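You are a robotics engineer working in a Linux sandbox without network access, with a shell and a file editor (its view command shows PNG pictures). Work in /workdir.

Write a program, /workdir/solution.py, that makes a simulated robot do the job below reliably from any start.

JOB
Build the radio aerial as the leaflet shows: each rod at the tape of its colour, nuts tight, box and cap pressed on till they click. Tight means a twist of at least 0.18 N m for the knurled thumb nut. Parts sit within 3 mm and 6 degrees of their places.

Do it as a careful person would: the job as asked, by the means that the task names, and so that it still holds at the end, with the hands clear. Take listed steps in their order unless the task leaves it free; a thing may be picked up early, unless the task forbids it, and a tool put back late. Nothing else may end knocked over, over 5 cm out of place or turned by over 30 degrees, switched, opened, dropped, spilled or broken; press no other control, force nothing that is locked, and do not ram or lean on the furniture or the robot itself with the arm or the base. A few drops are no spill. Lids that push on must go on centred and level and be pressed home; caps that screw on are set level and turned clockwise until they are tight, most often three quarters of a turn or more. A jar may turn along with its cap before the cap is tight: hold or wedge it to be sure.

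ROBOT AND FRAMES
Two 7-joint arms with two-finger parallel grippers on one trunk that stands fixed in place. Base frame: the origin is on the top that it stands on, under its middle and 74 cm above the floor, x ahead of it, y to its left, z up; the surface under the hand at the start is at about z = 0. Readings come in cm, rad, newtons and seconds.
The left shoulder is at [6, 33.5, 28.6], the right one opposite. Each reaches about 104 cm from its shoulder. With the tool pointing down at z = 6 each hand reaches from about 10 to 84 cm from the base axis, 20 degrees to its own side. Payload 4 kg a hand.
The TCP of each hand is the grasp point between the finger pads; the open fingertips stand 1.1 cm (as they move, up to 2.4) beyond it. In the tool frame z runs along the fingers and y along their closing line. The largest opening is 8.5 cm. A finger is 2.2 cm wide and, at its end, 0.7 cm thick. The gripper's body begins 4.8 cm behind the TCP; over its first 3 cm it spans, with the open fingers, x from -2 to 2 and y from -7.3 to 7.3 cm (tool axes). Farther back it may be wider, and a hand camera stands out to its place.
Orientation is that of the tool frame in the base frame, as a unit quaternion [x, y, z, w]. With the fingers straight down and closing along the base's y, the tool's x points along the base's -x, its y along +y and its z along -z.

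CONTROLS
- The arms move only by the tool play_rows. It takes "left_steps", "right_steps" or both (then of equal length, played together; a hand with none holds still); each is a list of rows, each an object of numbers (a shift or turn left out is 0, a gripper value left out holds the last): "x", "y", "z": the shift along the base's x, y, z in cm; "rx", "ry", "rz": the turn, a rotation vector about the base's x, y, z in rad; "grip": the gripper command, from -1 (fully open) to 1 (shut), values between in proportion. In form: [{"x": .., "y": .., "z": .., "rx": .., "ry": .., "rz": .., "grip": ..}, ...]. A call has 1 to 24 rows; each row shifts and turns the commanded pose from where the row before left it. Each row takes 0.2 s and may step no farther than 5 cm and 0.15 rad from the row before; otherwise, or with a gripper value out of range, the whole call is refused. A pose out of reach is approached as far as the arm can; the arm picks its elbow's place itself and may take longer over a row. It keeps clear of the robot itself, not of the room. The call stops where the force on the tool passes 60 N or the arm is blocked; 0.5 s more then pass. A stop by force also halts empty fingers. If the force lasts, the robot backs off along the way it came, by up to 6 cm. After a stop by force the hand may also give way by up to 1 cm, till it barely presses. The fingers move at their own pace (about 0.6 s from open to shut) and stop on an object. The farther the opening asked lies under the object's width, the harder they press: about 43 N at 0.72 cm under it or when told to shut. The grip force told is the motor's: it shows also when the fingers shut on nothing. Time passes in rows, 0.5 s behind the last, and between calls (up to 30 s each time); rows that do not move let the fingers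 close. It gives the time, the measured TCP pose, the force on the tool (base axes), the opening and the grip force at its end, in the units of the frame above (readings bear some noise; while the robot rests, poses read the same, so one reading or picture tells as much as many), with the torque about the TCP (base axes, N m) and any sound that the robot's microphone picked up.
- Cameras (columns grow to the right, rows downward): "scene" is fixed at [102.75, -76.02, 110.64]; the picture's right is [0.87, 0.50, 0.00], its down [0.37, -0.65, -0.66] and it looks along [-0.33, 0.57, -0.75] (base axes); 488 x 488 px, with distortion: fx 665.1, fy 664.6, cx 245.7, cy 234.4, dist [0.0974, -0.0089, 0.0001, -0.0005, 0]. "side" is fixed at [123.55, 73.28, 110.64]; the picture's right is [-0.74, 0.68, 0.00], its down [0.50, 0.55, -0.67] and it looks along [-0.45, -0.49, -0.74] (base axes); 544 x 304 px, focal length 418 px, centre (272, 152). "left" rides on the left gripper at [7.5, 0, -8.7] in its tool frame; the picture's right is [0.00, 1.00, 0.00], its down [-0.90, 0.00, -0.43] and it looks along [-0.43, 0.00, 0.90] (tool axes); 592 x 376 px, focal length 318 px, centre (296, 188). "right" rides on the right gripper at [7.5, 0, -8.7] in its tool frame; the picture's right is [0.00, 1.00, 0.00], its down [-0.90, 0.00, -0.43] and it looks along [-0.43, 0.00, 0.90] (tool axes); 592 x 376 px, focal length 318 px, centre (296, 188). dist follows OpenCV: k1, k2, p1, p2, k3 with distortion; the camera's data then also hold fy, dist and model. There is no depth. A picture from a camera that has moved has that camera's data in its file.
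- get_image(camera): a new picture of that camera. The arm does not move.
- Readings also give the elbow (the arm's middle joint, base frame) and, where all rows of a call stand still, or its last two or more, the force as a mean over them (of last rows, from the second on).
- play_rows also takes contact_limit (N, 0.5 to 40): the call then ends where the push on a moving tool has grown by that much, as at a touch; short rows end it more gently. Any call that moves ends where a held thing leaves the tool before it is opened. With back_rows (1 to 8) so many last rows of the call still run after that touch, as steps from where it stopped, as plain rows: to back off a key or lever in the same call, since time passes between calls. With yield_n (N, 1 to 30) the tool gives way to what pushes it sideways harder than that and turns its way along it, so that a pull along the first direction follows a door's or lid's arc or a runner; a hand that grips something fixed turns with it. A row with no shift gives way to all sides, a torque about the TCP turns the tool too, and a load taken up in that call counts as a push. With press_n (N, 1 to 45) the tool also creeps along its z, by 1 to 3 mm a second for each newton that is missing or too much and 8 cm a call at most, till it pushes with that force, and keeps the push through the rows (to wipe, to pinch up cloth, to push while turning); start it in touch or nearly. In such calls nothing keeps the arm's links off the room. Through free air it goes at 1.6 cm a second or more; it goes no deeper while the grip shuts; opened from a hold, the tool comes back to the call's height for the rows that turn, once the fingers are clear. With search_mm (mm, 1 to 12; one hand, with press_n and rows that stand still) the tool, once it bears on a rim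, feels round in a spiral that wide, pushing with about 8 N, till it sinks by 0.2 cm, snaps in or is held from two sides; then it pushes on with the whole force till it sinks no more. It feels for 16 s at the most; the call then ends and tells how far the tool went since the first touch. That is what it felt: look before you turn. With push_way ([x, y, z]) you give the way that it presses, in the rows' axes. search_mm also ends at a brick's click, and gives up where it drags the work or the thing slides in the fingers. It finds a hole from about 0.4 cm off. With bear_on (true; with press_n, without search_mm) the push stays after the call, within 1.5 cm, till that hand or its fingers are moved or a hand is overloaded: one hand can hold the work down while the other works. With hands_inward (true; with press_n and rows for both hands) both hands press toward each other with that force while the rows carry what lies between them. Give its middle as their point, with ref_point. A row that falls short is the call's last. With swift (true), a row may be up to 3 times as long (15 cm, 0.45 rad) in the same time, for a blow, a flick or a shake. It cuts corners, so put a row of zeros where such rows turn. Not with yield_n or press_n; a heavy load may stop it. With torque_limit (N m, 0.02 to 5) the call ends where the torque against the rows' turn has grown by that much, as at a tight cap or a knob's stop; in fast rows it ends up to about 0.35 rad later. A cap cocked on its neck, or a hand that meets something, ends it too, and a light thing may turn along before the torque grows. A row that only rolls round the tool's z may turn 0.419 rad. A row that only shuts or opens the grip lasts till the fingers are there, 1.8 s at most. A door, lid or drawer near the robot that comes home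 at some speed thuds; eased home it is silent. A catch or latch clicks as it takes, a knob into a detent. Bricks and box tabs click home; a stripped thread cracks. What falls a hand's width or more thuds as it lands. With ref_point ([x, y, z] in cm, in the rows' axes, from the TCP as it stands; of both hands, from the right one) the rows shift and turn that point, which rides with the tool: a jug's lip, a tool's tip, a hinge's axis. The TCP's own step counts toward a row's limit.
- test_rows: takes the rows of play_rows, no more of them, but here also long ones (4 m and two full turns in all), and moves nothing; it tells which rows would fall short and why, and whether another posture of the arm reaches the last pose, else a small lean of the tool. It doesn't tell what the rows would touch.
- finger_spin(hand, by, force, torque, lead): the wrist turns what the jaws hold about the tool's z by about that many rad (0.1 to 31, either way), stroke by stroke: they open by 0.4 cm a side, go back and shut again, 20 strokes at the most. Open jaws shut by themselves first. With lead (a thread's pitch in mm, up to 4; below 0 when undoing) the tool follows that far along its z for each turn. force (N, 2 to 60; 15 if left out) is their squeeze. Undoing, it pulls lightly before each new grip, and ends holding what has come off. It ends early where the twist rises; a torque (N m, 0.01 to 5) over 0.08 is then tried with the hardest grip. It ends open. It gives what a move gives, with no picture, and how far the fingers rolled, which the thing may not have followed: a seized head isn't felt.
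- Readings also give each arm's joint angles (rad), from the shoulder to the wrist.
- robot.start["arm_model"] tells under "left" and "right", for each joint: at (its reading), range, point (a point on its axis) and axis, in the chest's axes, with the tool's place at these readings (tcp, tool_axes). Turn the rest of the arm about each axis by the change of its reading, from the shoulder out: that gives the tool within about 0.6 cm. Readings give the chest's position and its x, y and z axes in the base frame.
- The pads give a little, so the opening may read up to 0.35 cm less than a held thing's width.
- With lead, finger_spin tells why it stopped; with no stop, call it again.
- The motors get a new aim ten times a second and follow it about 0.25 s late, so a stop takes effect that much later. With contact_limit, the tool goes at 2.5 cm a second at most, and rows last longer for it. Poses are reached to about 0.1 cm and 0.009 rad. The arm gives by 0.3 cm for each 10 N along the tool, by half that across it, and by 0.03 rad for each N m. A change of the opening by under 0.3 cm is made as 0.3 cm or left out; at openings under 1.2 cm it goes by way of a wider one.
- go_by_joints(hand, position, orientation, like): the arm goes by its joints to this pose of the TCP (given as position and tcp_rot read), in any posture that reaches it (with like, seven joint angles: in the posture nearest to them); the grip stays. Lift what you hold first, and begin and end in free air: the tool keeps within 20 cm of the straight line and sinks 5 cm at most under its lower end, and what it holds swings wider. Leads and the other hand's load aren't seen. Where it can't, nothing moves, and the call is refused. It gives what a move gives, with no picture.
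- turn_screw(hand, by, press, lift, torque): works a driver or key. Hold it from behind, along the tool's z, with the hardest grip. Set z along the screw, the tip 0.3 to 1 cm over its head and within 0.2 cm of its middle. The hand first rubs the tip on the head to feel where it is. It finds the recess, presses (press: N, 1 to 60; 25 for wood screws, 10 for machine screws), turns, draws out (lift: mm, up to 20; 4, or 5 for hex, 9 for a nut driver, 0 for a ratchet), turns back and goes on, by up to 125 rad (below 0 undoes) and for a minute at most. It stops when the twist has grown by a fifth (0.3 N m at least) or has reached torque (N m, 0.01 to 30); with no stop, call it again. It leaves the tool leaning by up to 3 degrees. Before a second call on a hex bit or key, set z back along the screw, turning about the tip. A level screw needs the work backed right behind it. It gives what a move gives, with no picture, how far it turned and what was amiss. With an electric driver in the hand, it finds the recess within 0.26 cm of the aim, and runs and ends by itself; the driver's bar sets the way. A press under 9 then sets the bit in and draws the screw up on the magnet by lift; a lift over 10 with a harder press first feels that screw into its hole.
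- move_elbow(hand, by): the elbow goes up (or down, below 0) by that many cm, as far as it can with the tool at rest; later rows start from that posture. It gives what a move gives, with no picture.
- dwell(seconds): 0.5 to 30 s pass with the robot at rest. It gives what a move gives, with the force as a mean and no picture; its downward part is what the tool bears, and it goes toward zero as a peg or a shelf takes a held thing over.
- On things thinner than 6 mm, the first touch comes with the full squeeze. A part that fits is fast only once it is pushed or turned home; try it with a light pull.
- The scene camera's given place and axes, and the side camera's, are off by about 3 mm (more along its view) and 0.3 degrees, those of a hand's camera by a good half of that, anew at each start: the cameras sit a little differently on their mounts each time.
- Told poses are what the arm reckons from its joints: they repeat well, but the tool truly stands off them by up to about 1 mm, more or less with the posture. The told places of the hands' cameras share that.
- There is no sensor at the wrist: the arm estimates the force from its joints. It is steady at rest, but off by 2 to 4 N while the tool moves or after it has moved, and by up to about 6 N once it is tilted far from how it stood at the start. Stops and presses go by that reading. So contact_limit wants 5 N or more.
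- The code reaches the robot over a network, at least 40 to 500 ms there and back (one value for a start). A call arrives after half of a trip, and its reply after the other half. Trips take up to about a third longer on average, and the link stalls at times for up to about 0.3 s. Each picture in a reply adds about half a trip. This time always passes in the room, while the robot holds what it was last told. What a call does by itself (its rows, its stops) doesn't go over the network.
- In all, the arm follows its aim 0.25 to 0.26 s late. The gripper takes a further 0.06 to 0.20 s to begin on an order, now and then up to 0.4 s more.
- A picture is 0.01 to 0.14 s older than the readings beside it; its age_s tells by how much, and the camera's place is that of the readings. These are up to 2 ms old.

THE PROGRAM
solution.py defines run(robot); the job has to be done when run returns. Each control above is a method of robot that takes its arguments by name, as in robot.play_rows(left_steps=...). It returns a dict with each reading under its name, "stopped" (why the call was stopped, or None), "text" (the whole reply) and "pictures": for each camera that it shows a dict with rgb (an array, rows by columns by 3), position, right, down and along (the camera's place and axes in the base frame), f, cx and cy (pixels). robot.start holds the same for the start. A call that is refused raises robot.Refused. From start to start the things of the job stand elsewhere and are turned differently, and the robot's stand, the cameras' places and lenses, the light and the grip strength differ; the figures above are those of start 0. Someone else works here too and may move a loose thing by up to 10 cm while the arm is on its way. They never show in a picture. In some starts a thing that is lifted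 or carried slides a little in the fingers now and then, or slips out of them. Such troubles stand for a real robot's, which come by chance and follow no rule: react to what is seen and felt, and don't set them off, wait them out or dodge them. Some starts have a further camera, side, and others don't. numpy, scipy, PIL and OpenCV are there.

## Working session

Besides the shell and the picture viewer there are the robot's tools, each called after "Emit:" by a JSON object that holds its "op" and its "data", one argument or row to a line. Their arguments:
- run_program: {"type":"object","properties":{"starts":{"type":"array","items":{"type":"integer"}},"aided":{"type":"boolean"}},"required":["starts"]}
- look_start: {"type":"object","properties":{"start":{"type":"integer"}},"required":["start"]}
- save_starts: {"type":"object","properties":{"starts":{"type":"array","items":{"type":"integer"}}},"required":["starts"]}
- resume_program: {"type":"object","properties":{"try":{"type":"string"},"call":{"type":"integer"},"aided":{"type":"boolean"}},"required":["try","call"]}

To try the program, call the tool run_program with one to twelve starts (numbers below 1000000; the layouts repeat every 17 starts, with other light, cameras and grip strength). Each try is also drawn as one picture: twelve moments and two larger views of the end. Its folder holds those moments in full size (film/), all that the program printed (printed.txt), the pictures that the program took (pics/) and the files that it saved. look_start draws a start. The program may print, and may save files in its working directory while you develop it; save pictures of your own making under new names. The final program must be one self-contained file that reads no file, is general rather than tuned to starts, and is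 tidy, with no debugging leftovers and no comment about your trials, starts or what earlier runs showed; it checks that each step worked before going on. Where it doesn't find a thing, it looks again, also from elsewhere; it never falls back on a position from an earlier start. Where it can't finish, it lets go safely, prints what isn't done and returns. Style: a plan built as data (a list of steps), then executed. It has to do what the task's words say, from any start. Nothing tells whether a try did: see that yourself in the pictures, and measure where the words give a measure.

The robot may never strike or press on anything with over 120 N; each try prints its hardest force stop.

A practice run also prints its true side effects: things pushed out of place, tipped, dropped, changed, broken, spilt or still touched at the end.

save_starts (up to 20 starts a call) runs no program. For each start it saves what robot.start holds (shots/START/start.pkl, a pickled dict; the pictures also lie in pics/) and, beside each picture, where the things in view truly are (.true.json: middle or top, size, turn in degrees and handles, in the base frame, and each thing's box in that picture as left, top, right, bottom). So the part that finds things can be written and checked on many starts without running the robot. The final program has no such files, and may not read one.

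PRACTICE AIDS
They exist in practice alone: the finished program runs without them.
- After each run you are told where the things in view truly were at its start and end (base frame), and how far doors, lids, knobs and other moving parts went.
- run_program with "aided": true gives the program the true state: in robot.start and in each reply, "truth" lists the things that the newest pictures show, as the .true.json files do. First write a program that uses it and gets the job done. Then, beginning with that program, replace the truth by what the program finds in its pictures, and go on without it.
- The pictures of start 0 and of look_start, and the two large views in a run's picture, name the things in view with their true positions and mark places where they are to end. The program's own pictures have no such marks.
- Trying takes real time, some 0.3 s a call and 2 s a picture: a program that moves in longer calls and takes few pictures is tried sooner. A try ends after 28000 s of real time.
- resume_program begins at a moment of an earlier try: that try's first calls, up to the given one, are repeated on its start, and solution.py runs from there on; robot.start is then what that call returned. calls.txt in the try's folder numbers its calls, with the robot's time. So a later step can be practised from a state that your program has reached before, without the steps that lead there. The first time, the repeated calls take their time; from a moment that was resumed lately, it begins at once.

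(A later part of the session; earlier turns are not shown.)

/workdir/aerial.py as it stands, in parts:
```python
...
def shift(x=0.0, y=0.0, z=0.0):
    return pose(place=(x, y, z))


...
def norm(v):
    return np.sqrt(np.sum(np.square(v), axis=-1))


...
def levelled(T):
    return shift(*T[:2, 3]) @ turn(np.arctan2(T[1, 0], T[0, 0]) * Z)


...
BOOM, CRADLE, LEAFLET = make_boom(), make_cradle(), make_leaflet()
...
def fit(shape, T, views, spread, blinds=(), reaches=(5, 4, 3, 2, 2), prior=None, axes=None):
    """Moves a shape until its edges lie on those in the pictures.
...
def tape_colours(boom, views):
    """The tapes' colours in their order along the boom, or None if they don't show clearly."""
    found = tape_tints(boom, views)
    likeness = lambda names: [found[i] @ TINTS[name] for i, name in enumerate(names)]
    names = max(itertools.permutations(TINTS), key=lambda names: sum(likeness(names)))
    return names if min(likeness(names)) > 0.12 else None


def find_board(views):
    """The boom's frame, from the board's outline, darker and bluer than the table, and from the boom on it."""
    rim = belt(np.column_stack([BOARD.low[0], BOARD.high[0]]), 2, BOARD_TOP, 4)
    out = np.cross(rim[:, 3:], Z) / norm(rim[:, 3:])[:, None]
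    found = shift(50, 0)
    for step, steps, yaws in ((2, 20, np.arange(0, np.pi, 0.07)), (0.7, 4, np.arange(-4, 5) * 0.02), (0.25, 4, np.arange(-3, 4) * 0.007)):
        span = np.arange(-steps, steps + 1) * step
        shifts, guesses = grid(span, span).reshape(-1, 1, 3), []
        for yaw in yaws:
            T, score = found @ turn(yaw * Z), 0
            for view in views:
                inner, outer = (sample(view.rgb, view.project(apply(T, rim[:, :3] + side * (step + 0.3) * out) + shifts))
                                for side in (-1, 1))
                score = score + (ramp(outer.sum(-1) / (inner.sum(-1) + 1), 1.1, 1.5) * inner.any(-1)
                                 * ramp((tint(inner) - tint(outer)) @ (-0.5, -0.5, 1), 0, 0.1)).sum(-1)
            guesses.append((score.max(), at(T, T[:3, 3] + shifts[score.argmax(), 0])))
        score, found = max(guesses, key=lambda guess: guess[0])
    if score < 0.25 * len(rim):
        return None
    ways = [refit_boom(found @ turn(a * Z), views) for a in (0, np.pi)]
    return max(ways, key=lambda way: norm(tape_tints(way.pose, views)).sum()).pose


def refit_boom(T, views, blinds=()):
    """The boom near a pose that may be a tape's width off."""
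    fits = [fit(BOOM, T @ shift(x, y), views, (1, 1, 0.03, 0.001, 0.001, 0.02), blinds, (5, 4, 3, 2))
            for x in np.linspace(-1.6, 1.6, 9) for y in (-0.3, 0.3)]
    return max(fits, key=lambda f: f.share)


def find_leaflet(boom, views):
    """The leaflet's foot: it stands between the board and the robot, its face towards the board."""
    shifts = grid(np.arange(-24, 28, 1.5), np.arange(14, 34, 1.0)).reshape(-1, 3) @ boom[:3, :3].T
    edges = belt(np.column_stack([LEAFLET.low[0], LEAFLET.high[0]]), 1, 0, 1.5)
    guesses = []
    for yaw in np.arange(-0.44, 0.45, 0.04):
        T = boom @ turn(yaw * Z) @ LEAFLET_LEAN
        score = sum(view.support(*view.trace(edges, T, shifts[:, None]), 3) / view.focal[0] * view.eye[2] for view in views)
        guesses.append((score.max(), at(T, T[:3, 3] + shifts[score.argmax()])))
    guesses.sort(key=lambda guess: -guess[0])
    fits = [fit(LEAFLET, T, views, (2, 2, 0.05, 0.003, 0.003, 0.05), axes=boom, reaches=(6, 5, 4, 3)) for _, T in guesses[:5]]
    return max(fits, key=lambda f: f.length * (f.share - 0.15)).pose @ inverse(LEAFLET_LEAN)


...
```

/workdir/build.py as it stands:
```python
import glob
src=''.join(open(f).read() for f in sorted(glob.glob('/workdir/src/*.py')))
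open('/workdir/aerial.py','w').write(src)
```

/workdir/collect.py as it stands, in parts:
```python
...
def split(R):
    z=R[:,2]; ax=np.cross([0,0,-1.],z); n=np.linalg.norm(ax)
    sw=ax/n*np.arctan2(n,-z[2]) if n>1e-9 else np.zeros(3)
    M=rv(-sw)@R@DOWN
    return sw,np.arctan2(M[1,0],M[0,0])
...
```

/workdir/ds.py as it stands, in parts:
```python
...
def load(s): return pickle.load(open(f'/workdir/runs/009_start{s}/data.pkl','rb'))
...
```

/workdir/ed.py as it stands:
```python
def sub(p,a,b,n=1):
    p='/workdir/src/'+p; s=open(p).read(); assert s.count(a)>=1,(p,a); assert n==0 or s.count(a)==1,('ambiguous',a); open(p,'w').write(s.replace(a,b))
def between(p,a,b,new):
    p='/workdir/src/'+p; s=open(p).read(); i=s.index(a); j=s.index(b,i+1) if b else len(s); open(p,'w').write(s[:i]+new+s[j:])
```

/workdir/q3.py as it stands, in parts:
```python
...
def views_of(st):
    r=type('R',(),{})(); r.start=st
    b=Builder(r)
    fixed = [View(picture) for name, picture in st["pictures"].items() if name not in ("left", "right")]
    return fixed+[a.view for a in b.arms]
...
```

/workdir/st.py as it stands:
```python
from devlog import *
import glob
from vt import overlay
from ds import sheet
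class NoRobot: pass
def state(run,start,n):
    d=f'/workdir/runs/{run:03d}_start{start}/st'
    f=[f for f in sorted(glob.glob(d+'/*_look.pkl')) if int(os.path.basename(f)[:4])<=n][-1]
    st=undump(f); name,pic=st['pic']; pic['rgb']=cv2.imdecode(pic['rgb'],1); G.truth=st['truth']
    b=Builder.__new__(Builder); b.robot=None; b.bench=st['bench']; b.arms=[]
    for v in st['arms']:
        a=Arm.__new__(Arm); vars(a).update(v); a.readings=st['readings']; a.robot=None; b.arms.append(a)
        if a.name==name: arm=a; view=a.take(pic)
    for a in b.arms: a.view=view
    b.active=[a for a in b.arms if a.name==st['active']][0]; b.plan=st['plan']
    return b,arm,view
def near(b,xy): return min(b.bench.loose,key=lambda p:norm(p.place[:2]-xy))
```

```bash
cd /workdir; cat > e.py <<'E'
from ed import *
between('40_find.py','def refit_boom','def find_leaflet','''def refit_boom(T, views, blinds=()):
    """The boom near a pose that may be some cm off. It is sought across its length, along it, and across it again."""
    for way, span, count in ((Y, 2.4, 9), (X, 2.4, 13), (Y, 0.3, 3)):
        fits = [fit(BOOM, T @ shift(*step * way), views, (1, 1, 0.03, 0.001, 0.001, 0.02), blinds, (5, 4, 3, 2))
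                for step in np.linspace(-span, span, count)]
        found = max(fits, key=lambda f: f.share)
        T = levelled(found.pose)
    return found


''')
sub('40_find.py',''', (0.7, 4, np.arange(-4, 5) * 0.02), (0.25, 4, np.arange(-3, 4) * 0.007)):''',''', (0.7, 4, np.arange(-6, 7) * 0.014)):''')
E
cat ed.py; python3 e.py; python3 build.py; grep -n "def levelled" -A6 aerial.py; grep -n "def between" -A8 ed.py; sed -n '/^def find_board/,/^def find_leaflet/p' aerial.py; ls runs/*/st/start.pkl | wc -l
```

```text
def sub(p,a,b,n=1):
    p='/workdir/src/'+p; s=open(p).read(); assert s.count(a)>=1,(p,a); assert n==0 or s.count(a)==1,('ambiguous',a); open(p,'w').write(s.replace(a,b))
def between(p,a,b,new):
    p='/workdir/src/'+p; s=open(p).read(); i=s.index(a); j=s.index(b,i+1) if b else len(s); open(p,'w').write(s[:i]+new+s[j:])
76:def levelled(T):
77-    return shift(*T[:2, 3]) @ turn(np.arctan2(T[1, 0], T[0, 0]) * Z)
78-
79-
80-# ---------------------------------------------------------------- shapes
81-
82-def line(a, b, step=0.2):
3:def between(p,a,b,new):
4-    p='/workdir/src/'+p; s=open(p).read(); i=s.index(a); j=s.index(b,i+1) if b else len(s); open(p,'w').write(s[:i]+new+s[j:])
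def find_board(views):
    """The boom's frame, from the board's outline, darker and bluer than the table, and from the boom on it."""
    rim = belt(np.column_stack([BOARD.low[0], BOARD.high[0]]), 2, BOARD_TOP, 4)
    out = np.cross(rim[:, 3:], Z) / norm(rim[:, 3:])[:, None]
    found = shift(50, 0)
    for step, steps, yaws in ((2, 20, np.arange(0, np.pi, 0.07)), (0.7, 4, np.arange(-6, 7) * 0.014)):
        span = np.arange(-steps, steps + 1) * step
        shifts, guesses = grid(span, span).reshape(-1, 1, 3), []
        for yaw in yaws:
            T, score = found @ turn(yaw * Z), 0
            for view in views:
                inner, outer = (sample(view.rgb, view.project(apply(T, rim[:, :3] + side * (step + 0.3) * out) + shifts))
                                for side in (-1, 1))
                score = score + (ramp(outer.sum(-1) / (inner.sum(-1) + 1), 1.1, 1.5) * inner.any(-1)
                                 * ramp((tint(inner) - tint(outer)) @ (-0.5, -0.5, 1), 0, 0.1)).sum(-1)
            guesses.append((score.max(), at(T, T[:3, 3] + shifts[score.argmax(), 0])))
        score, found = max(guesses, key=lambda guess: guess[0])
    if score < 0.25 * len(rim):
        return None
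    ways = [refit_boom(found @ turn(a * Z), views) for a in (0, np.pi)]
    return max(ways, key=lambda way: norm(tape_tints(way.pose, views)).sum()).pose


def refit_boom(T, views, blinds=()):
    """The boom near a pose that may be some cm off. It is sought across its length, along it, and across it again."""
    for way, span, count in ((Y, 2.4, 9), (X, 2.4, 13), (Y, 0.3, 3)):
        fits = [fit(BOOM, T @ shift(*step * way), views, (1, 1, 0.03, 0.001, 0.001, 0.02), blinds, (5, 4, 3, 2))
                for step in np.linspace(-span, span, count)]
        found = max(fits, key=lambda f: f.share)
        T = levelled(found.pose)
    return found


def find_leaflet(boom, views):
60
```

Emit:
{"op": "save_starts", "data": {
  "starts": [1000,1001,1002,1003,1004,1005,1006,1007,1008,1009,1010,1011,1012,1013,1014,1015,1016,1017,1018,1019]
}}

```text
shots/1000: start.pkl, pics/000_scene.true.json, pics/000_right.true.json, pics/000_left.true.json, pics/000_side.true.json
shots/1001: start.pkl, pics/000_scene.true.json, pics/000_right.true.json, pics/000_left.true.json, pics/000_side.true.json
shots/1002: start.pkl, pics/000_scene.true.json, pics/000_right.true.json, pics/000_left.true.json, pics/000_side.true.json
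shots/1003: start.pkl, pics/000_scene.true.json, pics/000_right.true.json, pics/000_left.true.json, pics/000_side.true.json
shots/1004: start.pkl, pics/000_scene.true.json, pics/000_right.true.json, pics/000_left.true.json, pics/000_side.true.json
shots/1005: start.pkl, pics/000_scene.true.json, pics/000_right.true.json, pics/000_left.true.json, pics/000_side.true.json
shots/1006: start.pkl, pics/000_scene.true.json, pics/000_right.true.json, pics/000_left.true.json, pics/000_side.true.json
shots/1007: start.pkl, pics/000_scene.true.json, pics/000_right.true.json, pics/000_left.true.json, pics/000_side.true.json
shots/1008: start.pkl, pics/000_scene.true.json, pics/000_right.true.json, pics/000_left.true.json, pics/000_side.true.json
shots/1009: start.pkl, pics/000_scene.true.json, pics/000_right.true.json, pics/000_left.true.json, pics/000_side.true.json
shots/1010: start.pkl, pics/000_scene.true.json, pics/000_right.true.json, pics/000_left.true.json, pics/000_side.true.json
shots/1011: start.pkl, pics/000_scene.true.json, pics/000_right.true.json, pics/000_left.true.json, pics/000_side.true.json
shots/1012: start.pkl, pics/000_scene.true.json, pics/000_right.true.json, pics/000_left.true.json, pics/000_side.true.json
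shots/1013: start.pkl, pics/000_scene.true.json, pics/000_right.true.json, pics/000_left.true.json, pics/000_side.true.json
shots/1014: start.pkl, pics/000_scene.true.json, pics/000_right.true.json, pics/000_left.true.json, pics/000_side.true.json
shots/1015: start.pkl, pics/000_scene.true.json, pics/000_right.true.json, pics/000_left.true.json, pics/000_side.true.json
shots/1016: start.pkl, pics/000_scene.true.json, pics/000_right.true.json, pics/000_left.true.json, pics/000_side.true.json
shots/1017: start.pkl, pics/000_scene.true.json, pics/000_right.true.json, pics/000_left.true.json, pics/000_side.true.json
shots/1018: start.pkl, pics/000_scene.true.json, pics/000_right.true.json, pics/000_left.true.json, pics/000_side.true.json
shots/1019: start.pkl, pics/000_scene.true.json, pics/000_right.true.json, pics/000_left.true.json, pics/000_side.true.json
```

Emit:
{"op": "save_starts", "data": {
  "starts": [1020,1021,1022,1023,1024,1025,1026,1027,1028,1029,1030,1031,1032,1033,1034,1035,1036,1037,1038,1039]
}}

```text
shots/1020: start.pkl, pics/000_scene.true.json, pics/000_right.true.json, pics/000_left.true.json, pics/000_side.true.json
shots/1021: start.pkl, pics/000_scene.true.json, pics/000_right.true.json, pics/000_left.true.json, pics/000_side.true.json
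shots/1022: start.pkl, pics/000_scene.true.json, pics/000_right.true.json, pics/000_left.true.json, pics/000_side.true.json
shots/1023: start.pkl, pics/000_scene.true.json, pics/000_right.true.json, pics/000_left.true.json, pics/000_side.true.json
shots/1024: start.pkl, pics/000_scene.true.json, pics/000_right.true.json, pics/000_left.true.json, pics/000_side.true.json
shots/1025: start.pkl, pics/000_scene.true.json, pics/000_right.true.json, pics/000_left.true.json, pics/000_side.true.json
shots/1026: start.pkl, pics/000_scene.true.json, pics/000_right.true.json, pics/000_left.true.json, pics/000_side.true.json
shots/1027: start.pkl, pics/000_scene.true.json, pics/000_right.true.json, pics/000_left.true.json, pics/000_side.true.json
shots/1028: start.pkl, pics/000_scene.true.json, pics/000_right.true.json, pics/000_left.true.json, pics/000_side.true.json
shots/1029: start.pkl, pics/000_scene.true.json, pics/000_right.true.json, pics/000_left.true.json, pics/000_side.true.json
shots/1030: start.pkl, pics/000_scene.true.json, pics/000_right.true.json, pics/000_left.true.json, pics/000_side.true.json
shots/1031: start.pkl, pics/000_scene.true.json, pics/000_right.true.json, pics/000_left.true.json, pics/000_side.true.json
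shots/1032: start.pkl, pics/000_scene.true.json, pics/000_right.true.json, pics/000_left.true.json, pics/000_side.true.json
shots/1033: start.pkl, pics/000_scene.true.json, pics/000_right.true.json, pics/000_left.true.json, pics/000_side.true.json
shots/1034: start.pkl, pics/000_scene.true.json, pics/000_right.true.json, pics/000_left.true.json, pics/000_side.true.json
shots/1035: start.pkl, pics/000_scene.true.json, pics/000_right.true.json, pics/000_left.true.json, pics/000_side.true.json
shots/1036: start.pkl, pics/000_scene.true.json, pics/000_right.true.json, pics/000_left.true.json, pics/000_side.true.json
shots/1037: start.pkl, pics/000_scene.true.json, pics/000_right.true.json, pics/000_left.true.json, pics/000_side.true.json
shots/1038: start.pkl, pics/000_scene.true.json, pics/000_right.true.json, pics/000_left.true.json, pics/000_side.true.json
shots/1039: start.pkl, pics/000_scene.true.json, pics/000_right.true.json, pics/000_left.true.json, pics/000_side.true.json
```

Emit:
{"op": "save_starts", "data": {
  "starts": [1040,1041,1042,1043,1044,1045,1046,1047,1048,1049,1050,1051,1052,1053,1054,1055,1056,1057,1058,1059]
}}

```text
shots/1040: start.pkl, pics/000_scene.true.json, pics/000_right.true.json, pics/000_left.true.json, pics/000_side.true.json
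shots/1041: start.pkl, pics/000_scene.true.json, pics/000_right.true.json, pics/000_left.true.json, pics/000_side.true.json
shots/1042: start.pkl, pics/000_scene.true.json, pics/000_right.true.json, pics/000_left.true.json, pics/000_side.true.json
shots/1043: start.pkl, pics/000_scene.true.json, pics/000_right.true.json, pics/000_left.true.json, pics/000_side.true.json
shots/1044: start.pkl, pics/000_scene.true.json, pics/000_right.true.json, pics/000_left.true.json, pics/000_side.true.json
shots/1045: start.pkl, pics/000_scene.true.json, pics/000_right.true.json, pics/000_left.true.json, pics/000_side.true.json
shots/1046: start.pkl, pics/000_scene.true.json, pics/000_right.true.json, pics/000_left.true.json, pics/000_side.true.json
shots/1047: start.pkl, pics/000_scene.true.json, pics/000_right.true.json, pics/000_left.true.json, pics/000_side.true.json
shots/1048: start.pkl, pics/000_scene.true.json, pics/000_right.true.json, pics/000_left.true.json, pics/000_side.true.json
shots/1049: start.pkl, pics/000_scene.true.json, pics/000_right.true.json, pics/000_left.true.json, pics/000_side.true.json
shots/1050: start.pkl, pics/000_scene.true.json, pics/000_right.true.json, pics/000_left.true.json, pics/000_side.true.json
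shots/1051: start.pkl, pics/000_scene.true.json, pics/000_right.true.json, pics/000_left.true.json, pics/000_side.true.json
shots/1052: start.pkl, pics/000_scene.true.json, pics/000_right.true.json, pics/000_left.true.json, pics/000_side.true.json
shots/1053: start.pkl, pics/000_scene.true.json, pics/000_right.true.json, pics/000_left.true.json, pics/000_side.true.json
shots/1054: start.pkl, pics/000_scene.true.json, pics/000_right.true.json, pics/000_left.true.json, pics/000_side.true.json
shots/1055: start.pkl, pics/000_scene.true.json, pics/000_right.true.json, pics/000_left.true.json, pics/000_side.true.json
shots/1056: start.pkl, pics/000_scene.true.json, pics/000_right.true.json, pics/000_left.true.json, pics/000_side.true.json
shots/1057: start.pkl, pics/000_scene.true.json, pics/000_right.true.json, pics/000_left.true.json, pics/000_side.true.json
shots/1058: start.pkl, pics/000_scene.true.json, pics/000_right.true.json, pics/000_left.true.json, pics/000_side.true.json
shots/1059: start.pkl, pics/000_scene.true.json, pics/000_right.true.json, pics/000_left.true.json, pics/000_side.true.json
```

```bash
cd /workdir; cat > q4.py <<'E'
from q3 import *
import multiprocessing as mp
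def one(f):
    st=pickle.load(open(f,'rb')); d=os.path.dirname(f)
    tr=st.get('truth') or []
    if not tr:
        for j in glob.glob(d+'/pics/*.true.json'):
            x=json.load(open(j)); tr+= x if isinstance(x,list) else x.get('things',[])
    tb=[t for t in tr if 'boom' in t['name']]
    if not tb: return f'{f} no truth'
    t=tb[0]; t0=time.process_time()
    try: v=views_of(st)
    except Exception as e: return f'{f} EXC {e}'
    T=find_board(v)
    if T is None: return f'{f} NONE'
    c=np.array(t.get('centre') or t.get('middle')); e=(c[:2]-T[:2,3])@T[:2,:2]; dy=(np.degrees(np.arctan2(T[1,0],T[0,0]))-t['yaw']+180)%360-180
    tc=tape_colours(T,v)
    return f"{f} err {e.round(2)} dyaw {dy:.1f} {tc} {time.process_time()-t0:.0f}s"+(' BAD' if norm(e)>0.6 or abs(dy)>1 else '')
if __name__=='__main__':
    fs=sorted(glob.glob('shots/*/start.pkl'))+list({f.split('_start')[1].split('/')[0]:f for f in sorted(glob.glob('runs/*/st/start.pkl'))}.values())
    with mp.Pool(2) as p:
        for r in p.imap(one,fs): print(r,flush=True)
E
head -c 600 shots/1000/pics/000_scene.true.json; echo; time python3 q4.py > q4.out; grep -c . q4.out; grep "BAD\|NONE\|EXC\|None\|no truth" q4.out; awk '{print $NF}' q4.out | sort | uniq -c
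```

```text
{"time_s": 0.0, "things": [{"name": "rod saddle", "centre": [59.6, -6.8, 2.0], "size": [2.6, 3.6, 2.2], "yaw": -77.0, "tilt": 0, "foot_top_z": [0.9, 3.1], "box": [187, 286, 208, 307]}, {"name": "red-tipped rod", "centre": [58.0, 53.0, 2.6], "size": [1.4, 31.4, 1.1], "yaw": 90.0, "tilt": 15, "foot_top_z": [1.9, 3.3], "box": [299, 129, 396, 182]}, {"name": "rod saddle", "centre": [58.5, -22.2, 2.0], "size": [2.6, 3.6, 2.2], "yaw": -169.0, "tilt": 0, "foot_top_z": [0.9, 3.1], "box": [127, 331, 151, 356]}, {"name": "yellow-tipped rod", "centre": [58.0, 43.4, 2.6], "size": [1.4, 29.4, 1.1], "yaw": 
Still running in the background as job /tmp/bash_jobs.1000/aa6ee95355a5 (pid 12211).
```

```bash
cd /workdir; cat q4.out | cut -c1-110 | awk '{print $1,$2,$3,$4,$5,$6,$7,$NF}' | sed 's/start.pkl//' | head -120; ./L 31 75 | grep -n "TROUBLE\|DROP\|GAVE\|STEP" | head -50
```

```text
shots/0/ err [0.15 0.08] dyaw -0.1 ('red', 22s
shots/1/ err [0.02 0.09] dyaw -0.1 ('red', 20s
shots/10/ err [-0.04 -0.02] dyaw 0.0 ('red', 22s
shots/1000/ err [-0.07 -0.04] dyaw -0.0 ('red', 22s
shots/1001/ err [ 0.07 -0.04] dyaw 0.0 20s
shots/1002/ err [ 0.02 -0.09] dyaw 0.1 20s
shots/1003/ err [0.14 0.04] dyaw -0.1 ('red', 20s
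shots/1004/ err [-0.06 -0.08] dyaw -0.0 ('red', 17s
shots/1005/ err [ 0.16 -0.02] dyaw 0.1 20s
shots/1006/ err [-0.08 -0.14] dyaw -0.2 ('red', 19s
shots/1007/ err [0.05 0.09] dyaw -0.3 ('red', 22s
shots/1008/ err [-0.02 -0.03] dyaw 0.0 ('red', 22s
shots/1009/ err [-0.07 -0.16] dyaw 0.0 ('red', 20s
shots/1010/ err [-0.06 0.01] dyaw -0.0 ('red', 19s
shots/1011/ err [-0.06 -0.2 ] dyaw -0.0 19s
shots/1012/ err [ 0.16 -0.06] dyaw 0.1 19s
shots/1013/ err [-0.1 -0.01] dyaw 0.1 ('red', 22s
shots/1014/ err [-0.06 -0.08] dyaw 0.0 ('red', 22s
shots/1015/ err [0.15 0.12] dyaw -0.0 ('red', 19s
shots/1016/ err [0.04 0.03] dyaw 0.2 ('red', 21s
shots/1017/ err [ 0.09 -0.1 ] dyaw 19s
shots/1018/ err [0.06 0.03] dyaw 0.1 ('red', 19s
shots/1019/ err [ 0.06 -0.04] dyaw 0.0 21s
shots/1020/ err [-0.12 -0.04] dyaw -0.0 ('red', 21s
shots/1021/ err [-0.1 0.09] dyaw 0.1 ('red', 18s
shots/1022/ err [0.05 0.03] dyaw -0.1 ('red', 19s
shots/1023/ err [ 0.05 -0.17] dyaw 0.0 19s
shots/1024/ err [-0.04 0.14] dyaw 0.1 ('red', 18s
shots/1025/ err [0.1 0.15] dyaw -0.1 ('red', 18s
shots/1026/ err [-0.06 -0.06] dyaw -0.1 ('red', 19s
shots/1027/ err [-0.01 0.05] dyaw -0.1 ('red', 19s
shots/1028/ err [ 0.12 -0.03] dyaw -0.2 21s
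shots/1029/ err [-0.06 0.11] dyaw 0.1 ('red', 23s
shots/1030/ err [-0.05 -0.05] dyaw -0.2 ('red', 22s
shots/1031/ err [0.17 0.09] dyaw 0.2 ('red', 21s
shots/1032/ err [-0.01 -0.03] dyaw -0.0 ('red', 20s
shots/1033/ err [ 0.11 -0.05] dyaw 0.4 21s
shots/1034/ err [0.14 0.09] dyaw -0.4 ('red', 22s
shots/1035/ err [ 0. -0.16] dyaw 0.4 18s
shots/1036/ err [ 0.17 -0.13] dyaw 0.2 19s
shots/1037/ err [-0.13 0.09] dyaw -0.1 ('red', 20s
shots/1038/ err [-0.16 0.05] dyaw 0.1 ('red', 18s
shots/1039/ err [ 0.03 -0.02] dyaw -0.1 22s
shots/1040/ err [ 0.04 -0.08] dyaw 0.1 22s
shots/1041/ err [-0.07 -0.08] dyaw -0.1 ('red', 22s
shots/1042/ err [ 0.02 -0.02] dyaw 0.2 20s
shots/1043/ err [ 0.06 -0.09] dyaw 0.0 18s
shots/1044/ err [-0.1 -0.12] dyaw 0.1 ('red', 17s
shots/1045/ err [-0.14 -0.13] dyaw -0.3 None 18s
shots/1046/ err [-0.07 -0.13] dyaw 0.2 ('red', 20s
shots/1047/ err [-0. -0.04] dyaw 0.1 ('red', 20s
shots/1048/ err [0.12 0.27] dyaw 0.2 ('red', 18s
shots/1049/ err [ 0.13 -0.01] dyaw -0.1 19s
shots/1050/ err [ 0.09 -0.01] dyaw -0.1 22s
shots/1051/ err [0.03 0.07] dyaw -0.2 None 18s
shots/1052/ err [-0.08 -0.06] dyaw -0.1 ('red', 19s
shots/1053/ err [0.07 0.2 ] dyaw 0.2 22s
shots/1054/ err [-0.28 0.06] dyaw -0.1 ('red', 21s
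shots/1055/ err [-0.13 0.03] dyaw -0.1 ('red', 18s
shots/1056/ err [-0.1 -0.04] dyaw -0.1 ('red', 20s
22:  20   39.9 ==== STEP saddle at the red tape cpu 33
28:  31   77.4 DROP saddle 1 of 10
29:  32   79.3 TROUBLE the saddle slipped out of the fingers @ check_hold < follow < travel
35:  48  112.5 TROUBLE the saddle slipped out of the fingers @ check_hold < follow < travel
45:  72  157.0 ==== STEP saddle at the yellow tape cpu 45
54:  94  195.7 ==== STEP saddle at the green tape cpu 50
60: 104  209.2 TROUBLE no hand can take the saddle @ advance < do < do2
71: 128  305.1 TROUBLE no hand can take the saddle @ advance < do < do2
81: 154  391.1 ==== STEP saddle at the blue tape cpu 186
84: 158  398.8 TROUBLE no hand can take the saddle @ advance < do < do2
88: 163  437.9 TROUBLE no hand can take the saddle @ advance < do < do2
92: 166  472.8 TROUBLE no hand can take the saddle @ advance < do < do2
96: 169  507.8 TROUBLE no hand can take the saddle @ advance < do < do2
100: 173  546.3 TROUBLE no hand can take the saddle @ advance < do < do2
104: 176  582.0 TROUBLE no hand can take the saddle @ advance < do < do2
108: 180  619.9 TROUBLE no hand can take the saddle @ advance < do < do2
112: 183  654.8 TROUBLE no hand can take the saddle @ advance < do < do2
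116: 186  689.8 TROUBLE no hand can take the saddle @ advance < do < do2
120: 190  727.5 TROUBLE no hand can take the saddle @ advance < do < do2
124: 193  762.4 TROUBLE no hand can take the saddle @ advance < do < do2
128: 196  796.6 TROUBLE no hand can take the saddle @ advance < do < do2
132: 200  833.5 TROUBLE no hand can take the saddle @ advance < do < do2
136: 203  867.6 TROUBLE no hand can take the saddle @ advance < do < do2
140: 207  905.3 TROUBLE no hand can take the saddle @ advance < do < do2
144: 210  941.1 TROUBLE no hand can take the saddle @ advance < do < do2
145: 210  941.1 GAVE UP saddle at the blue tape no hand can take the saddle
```

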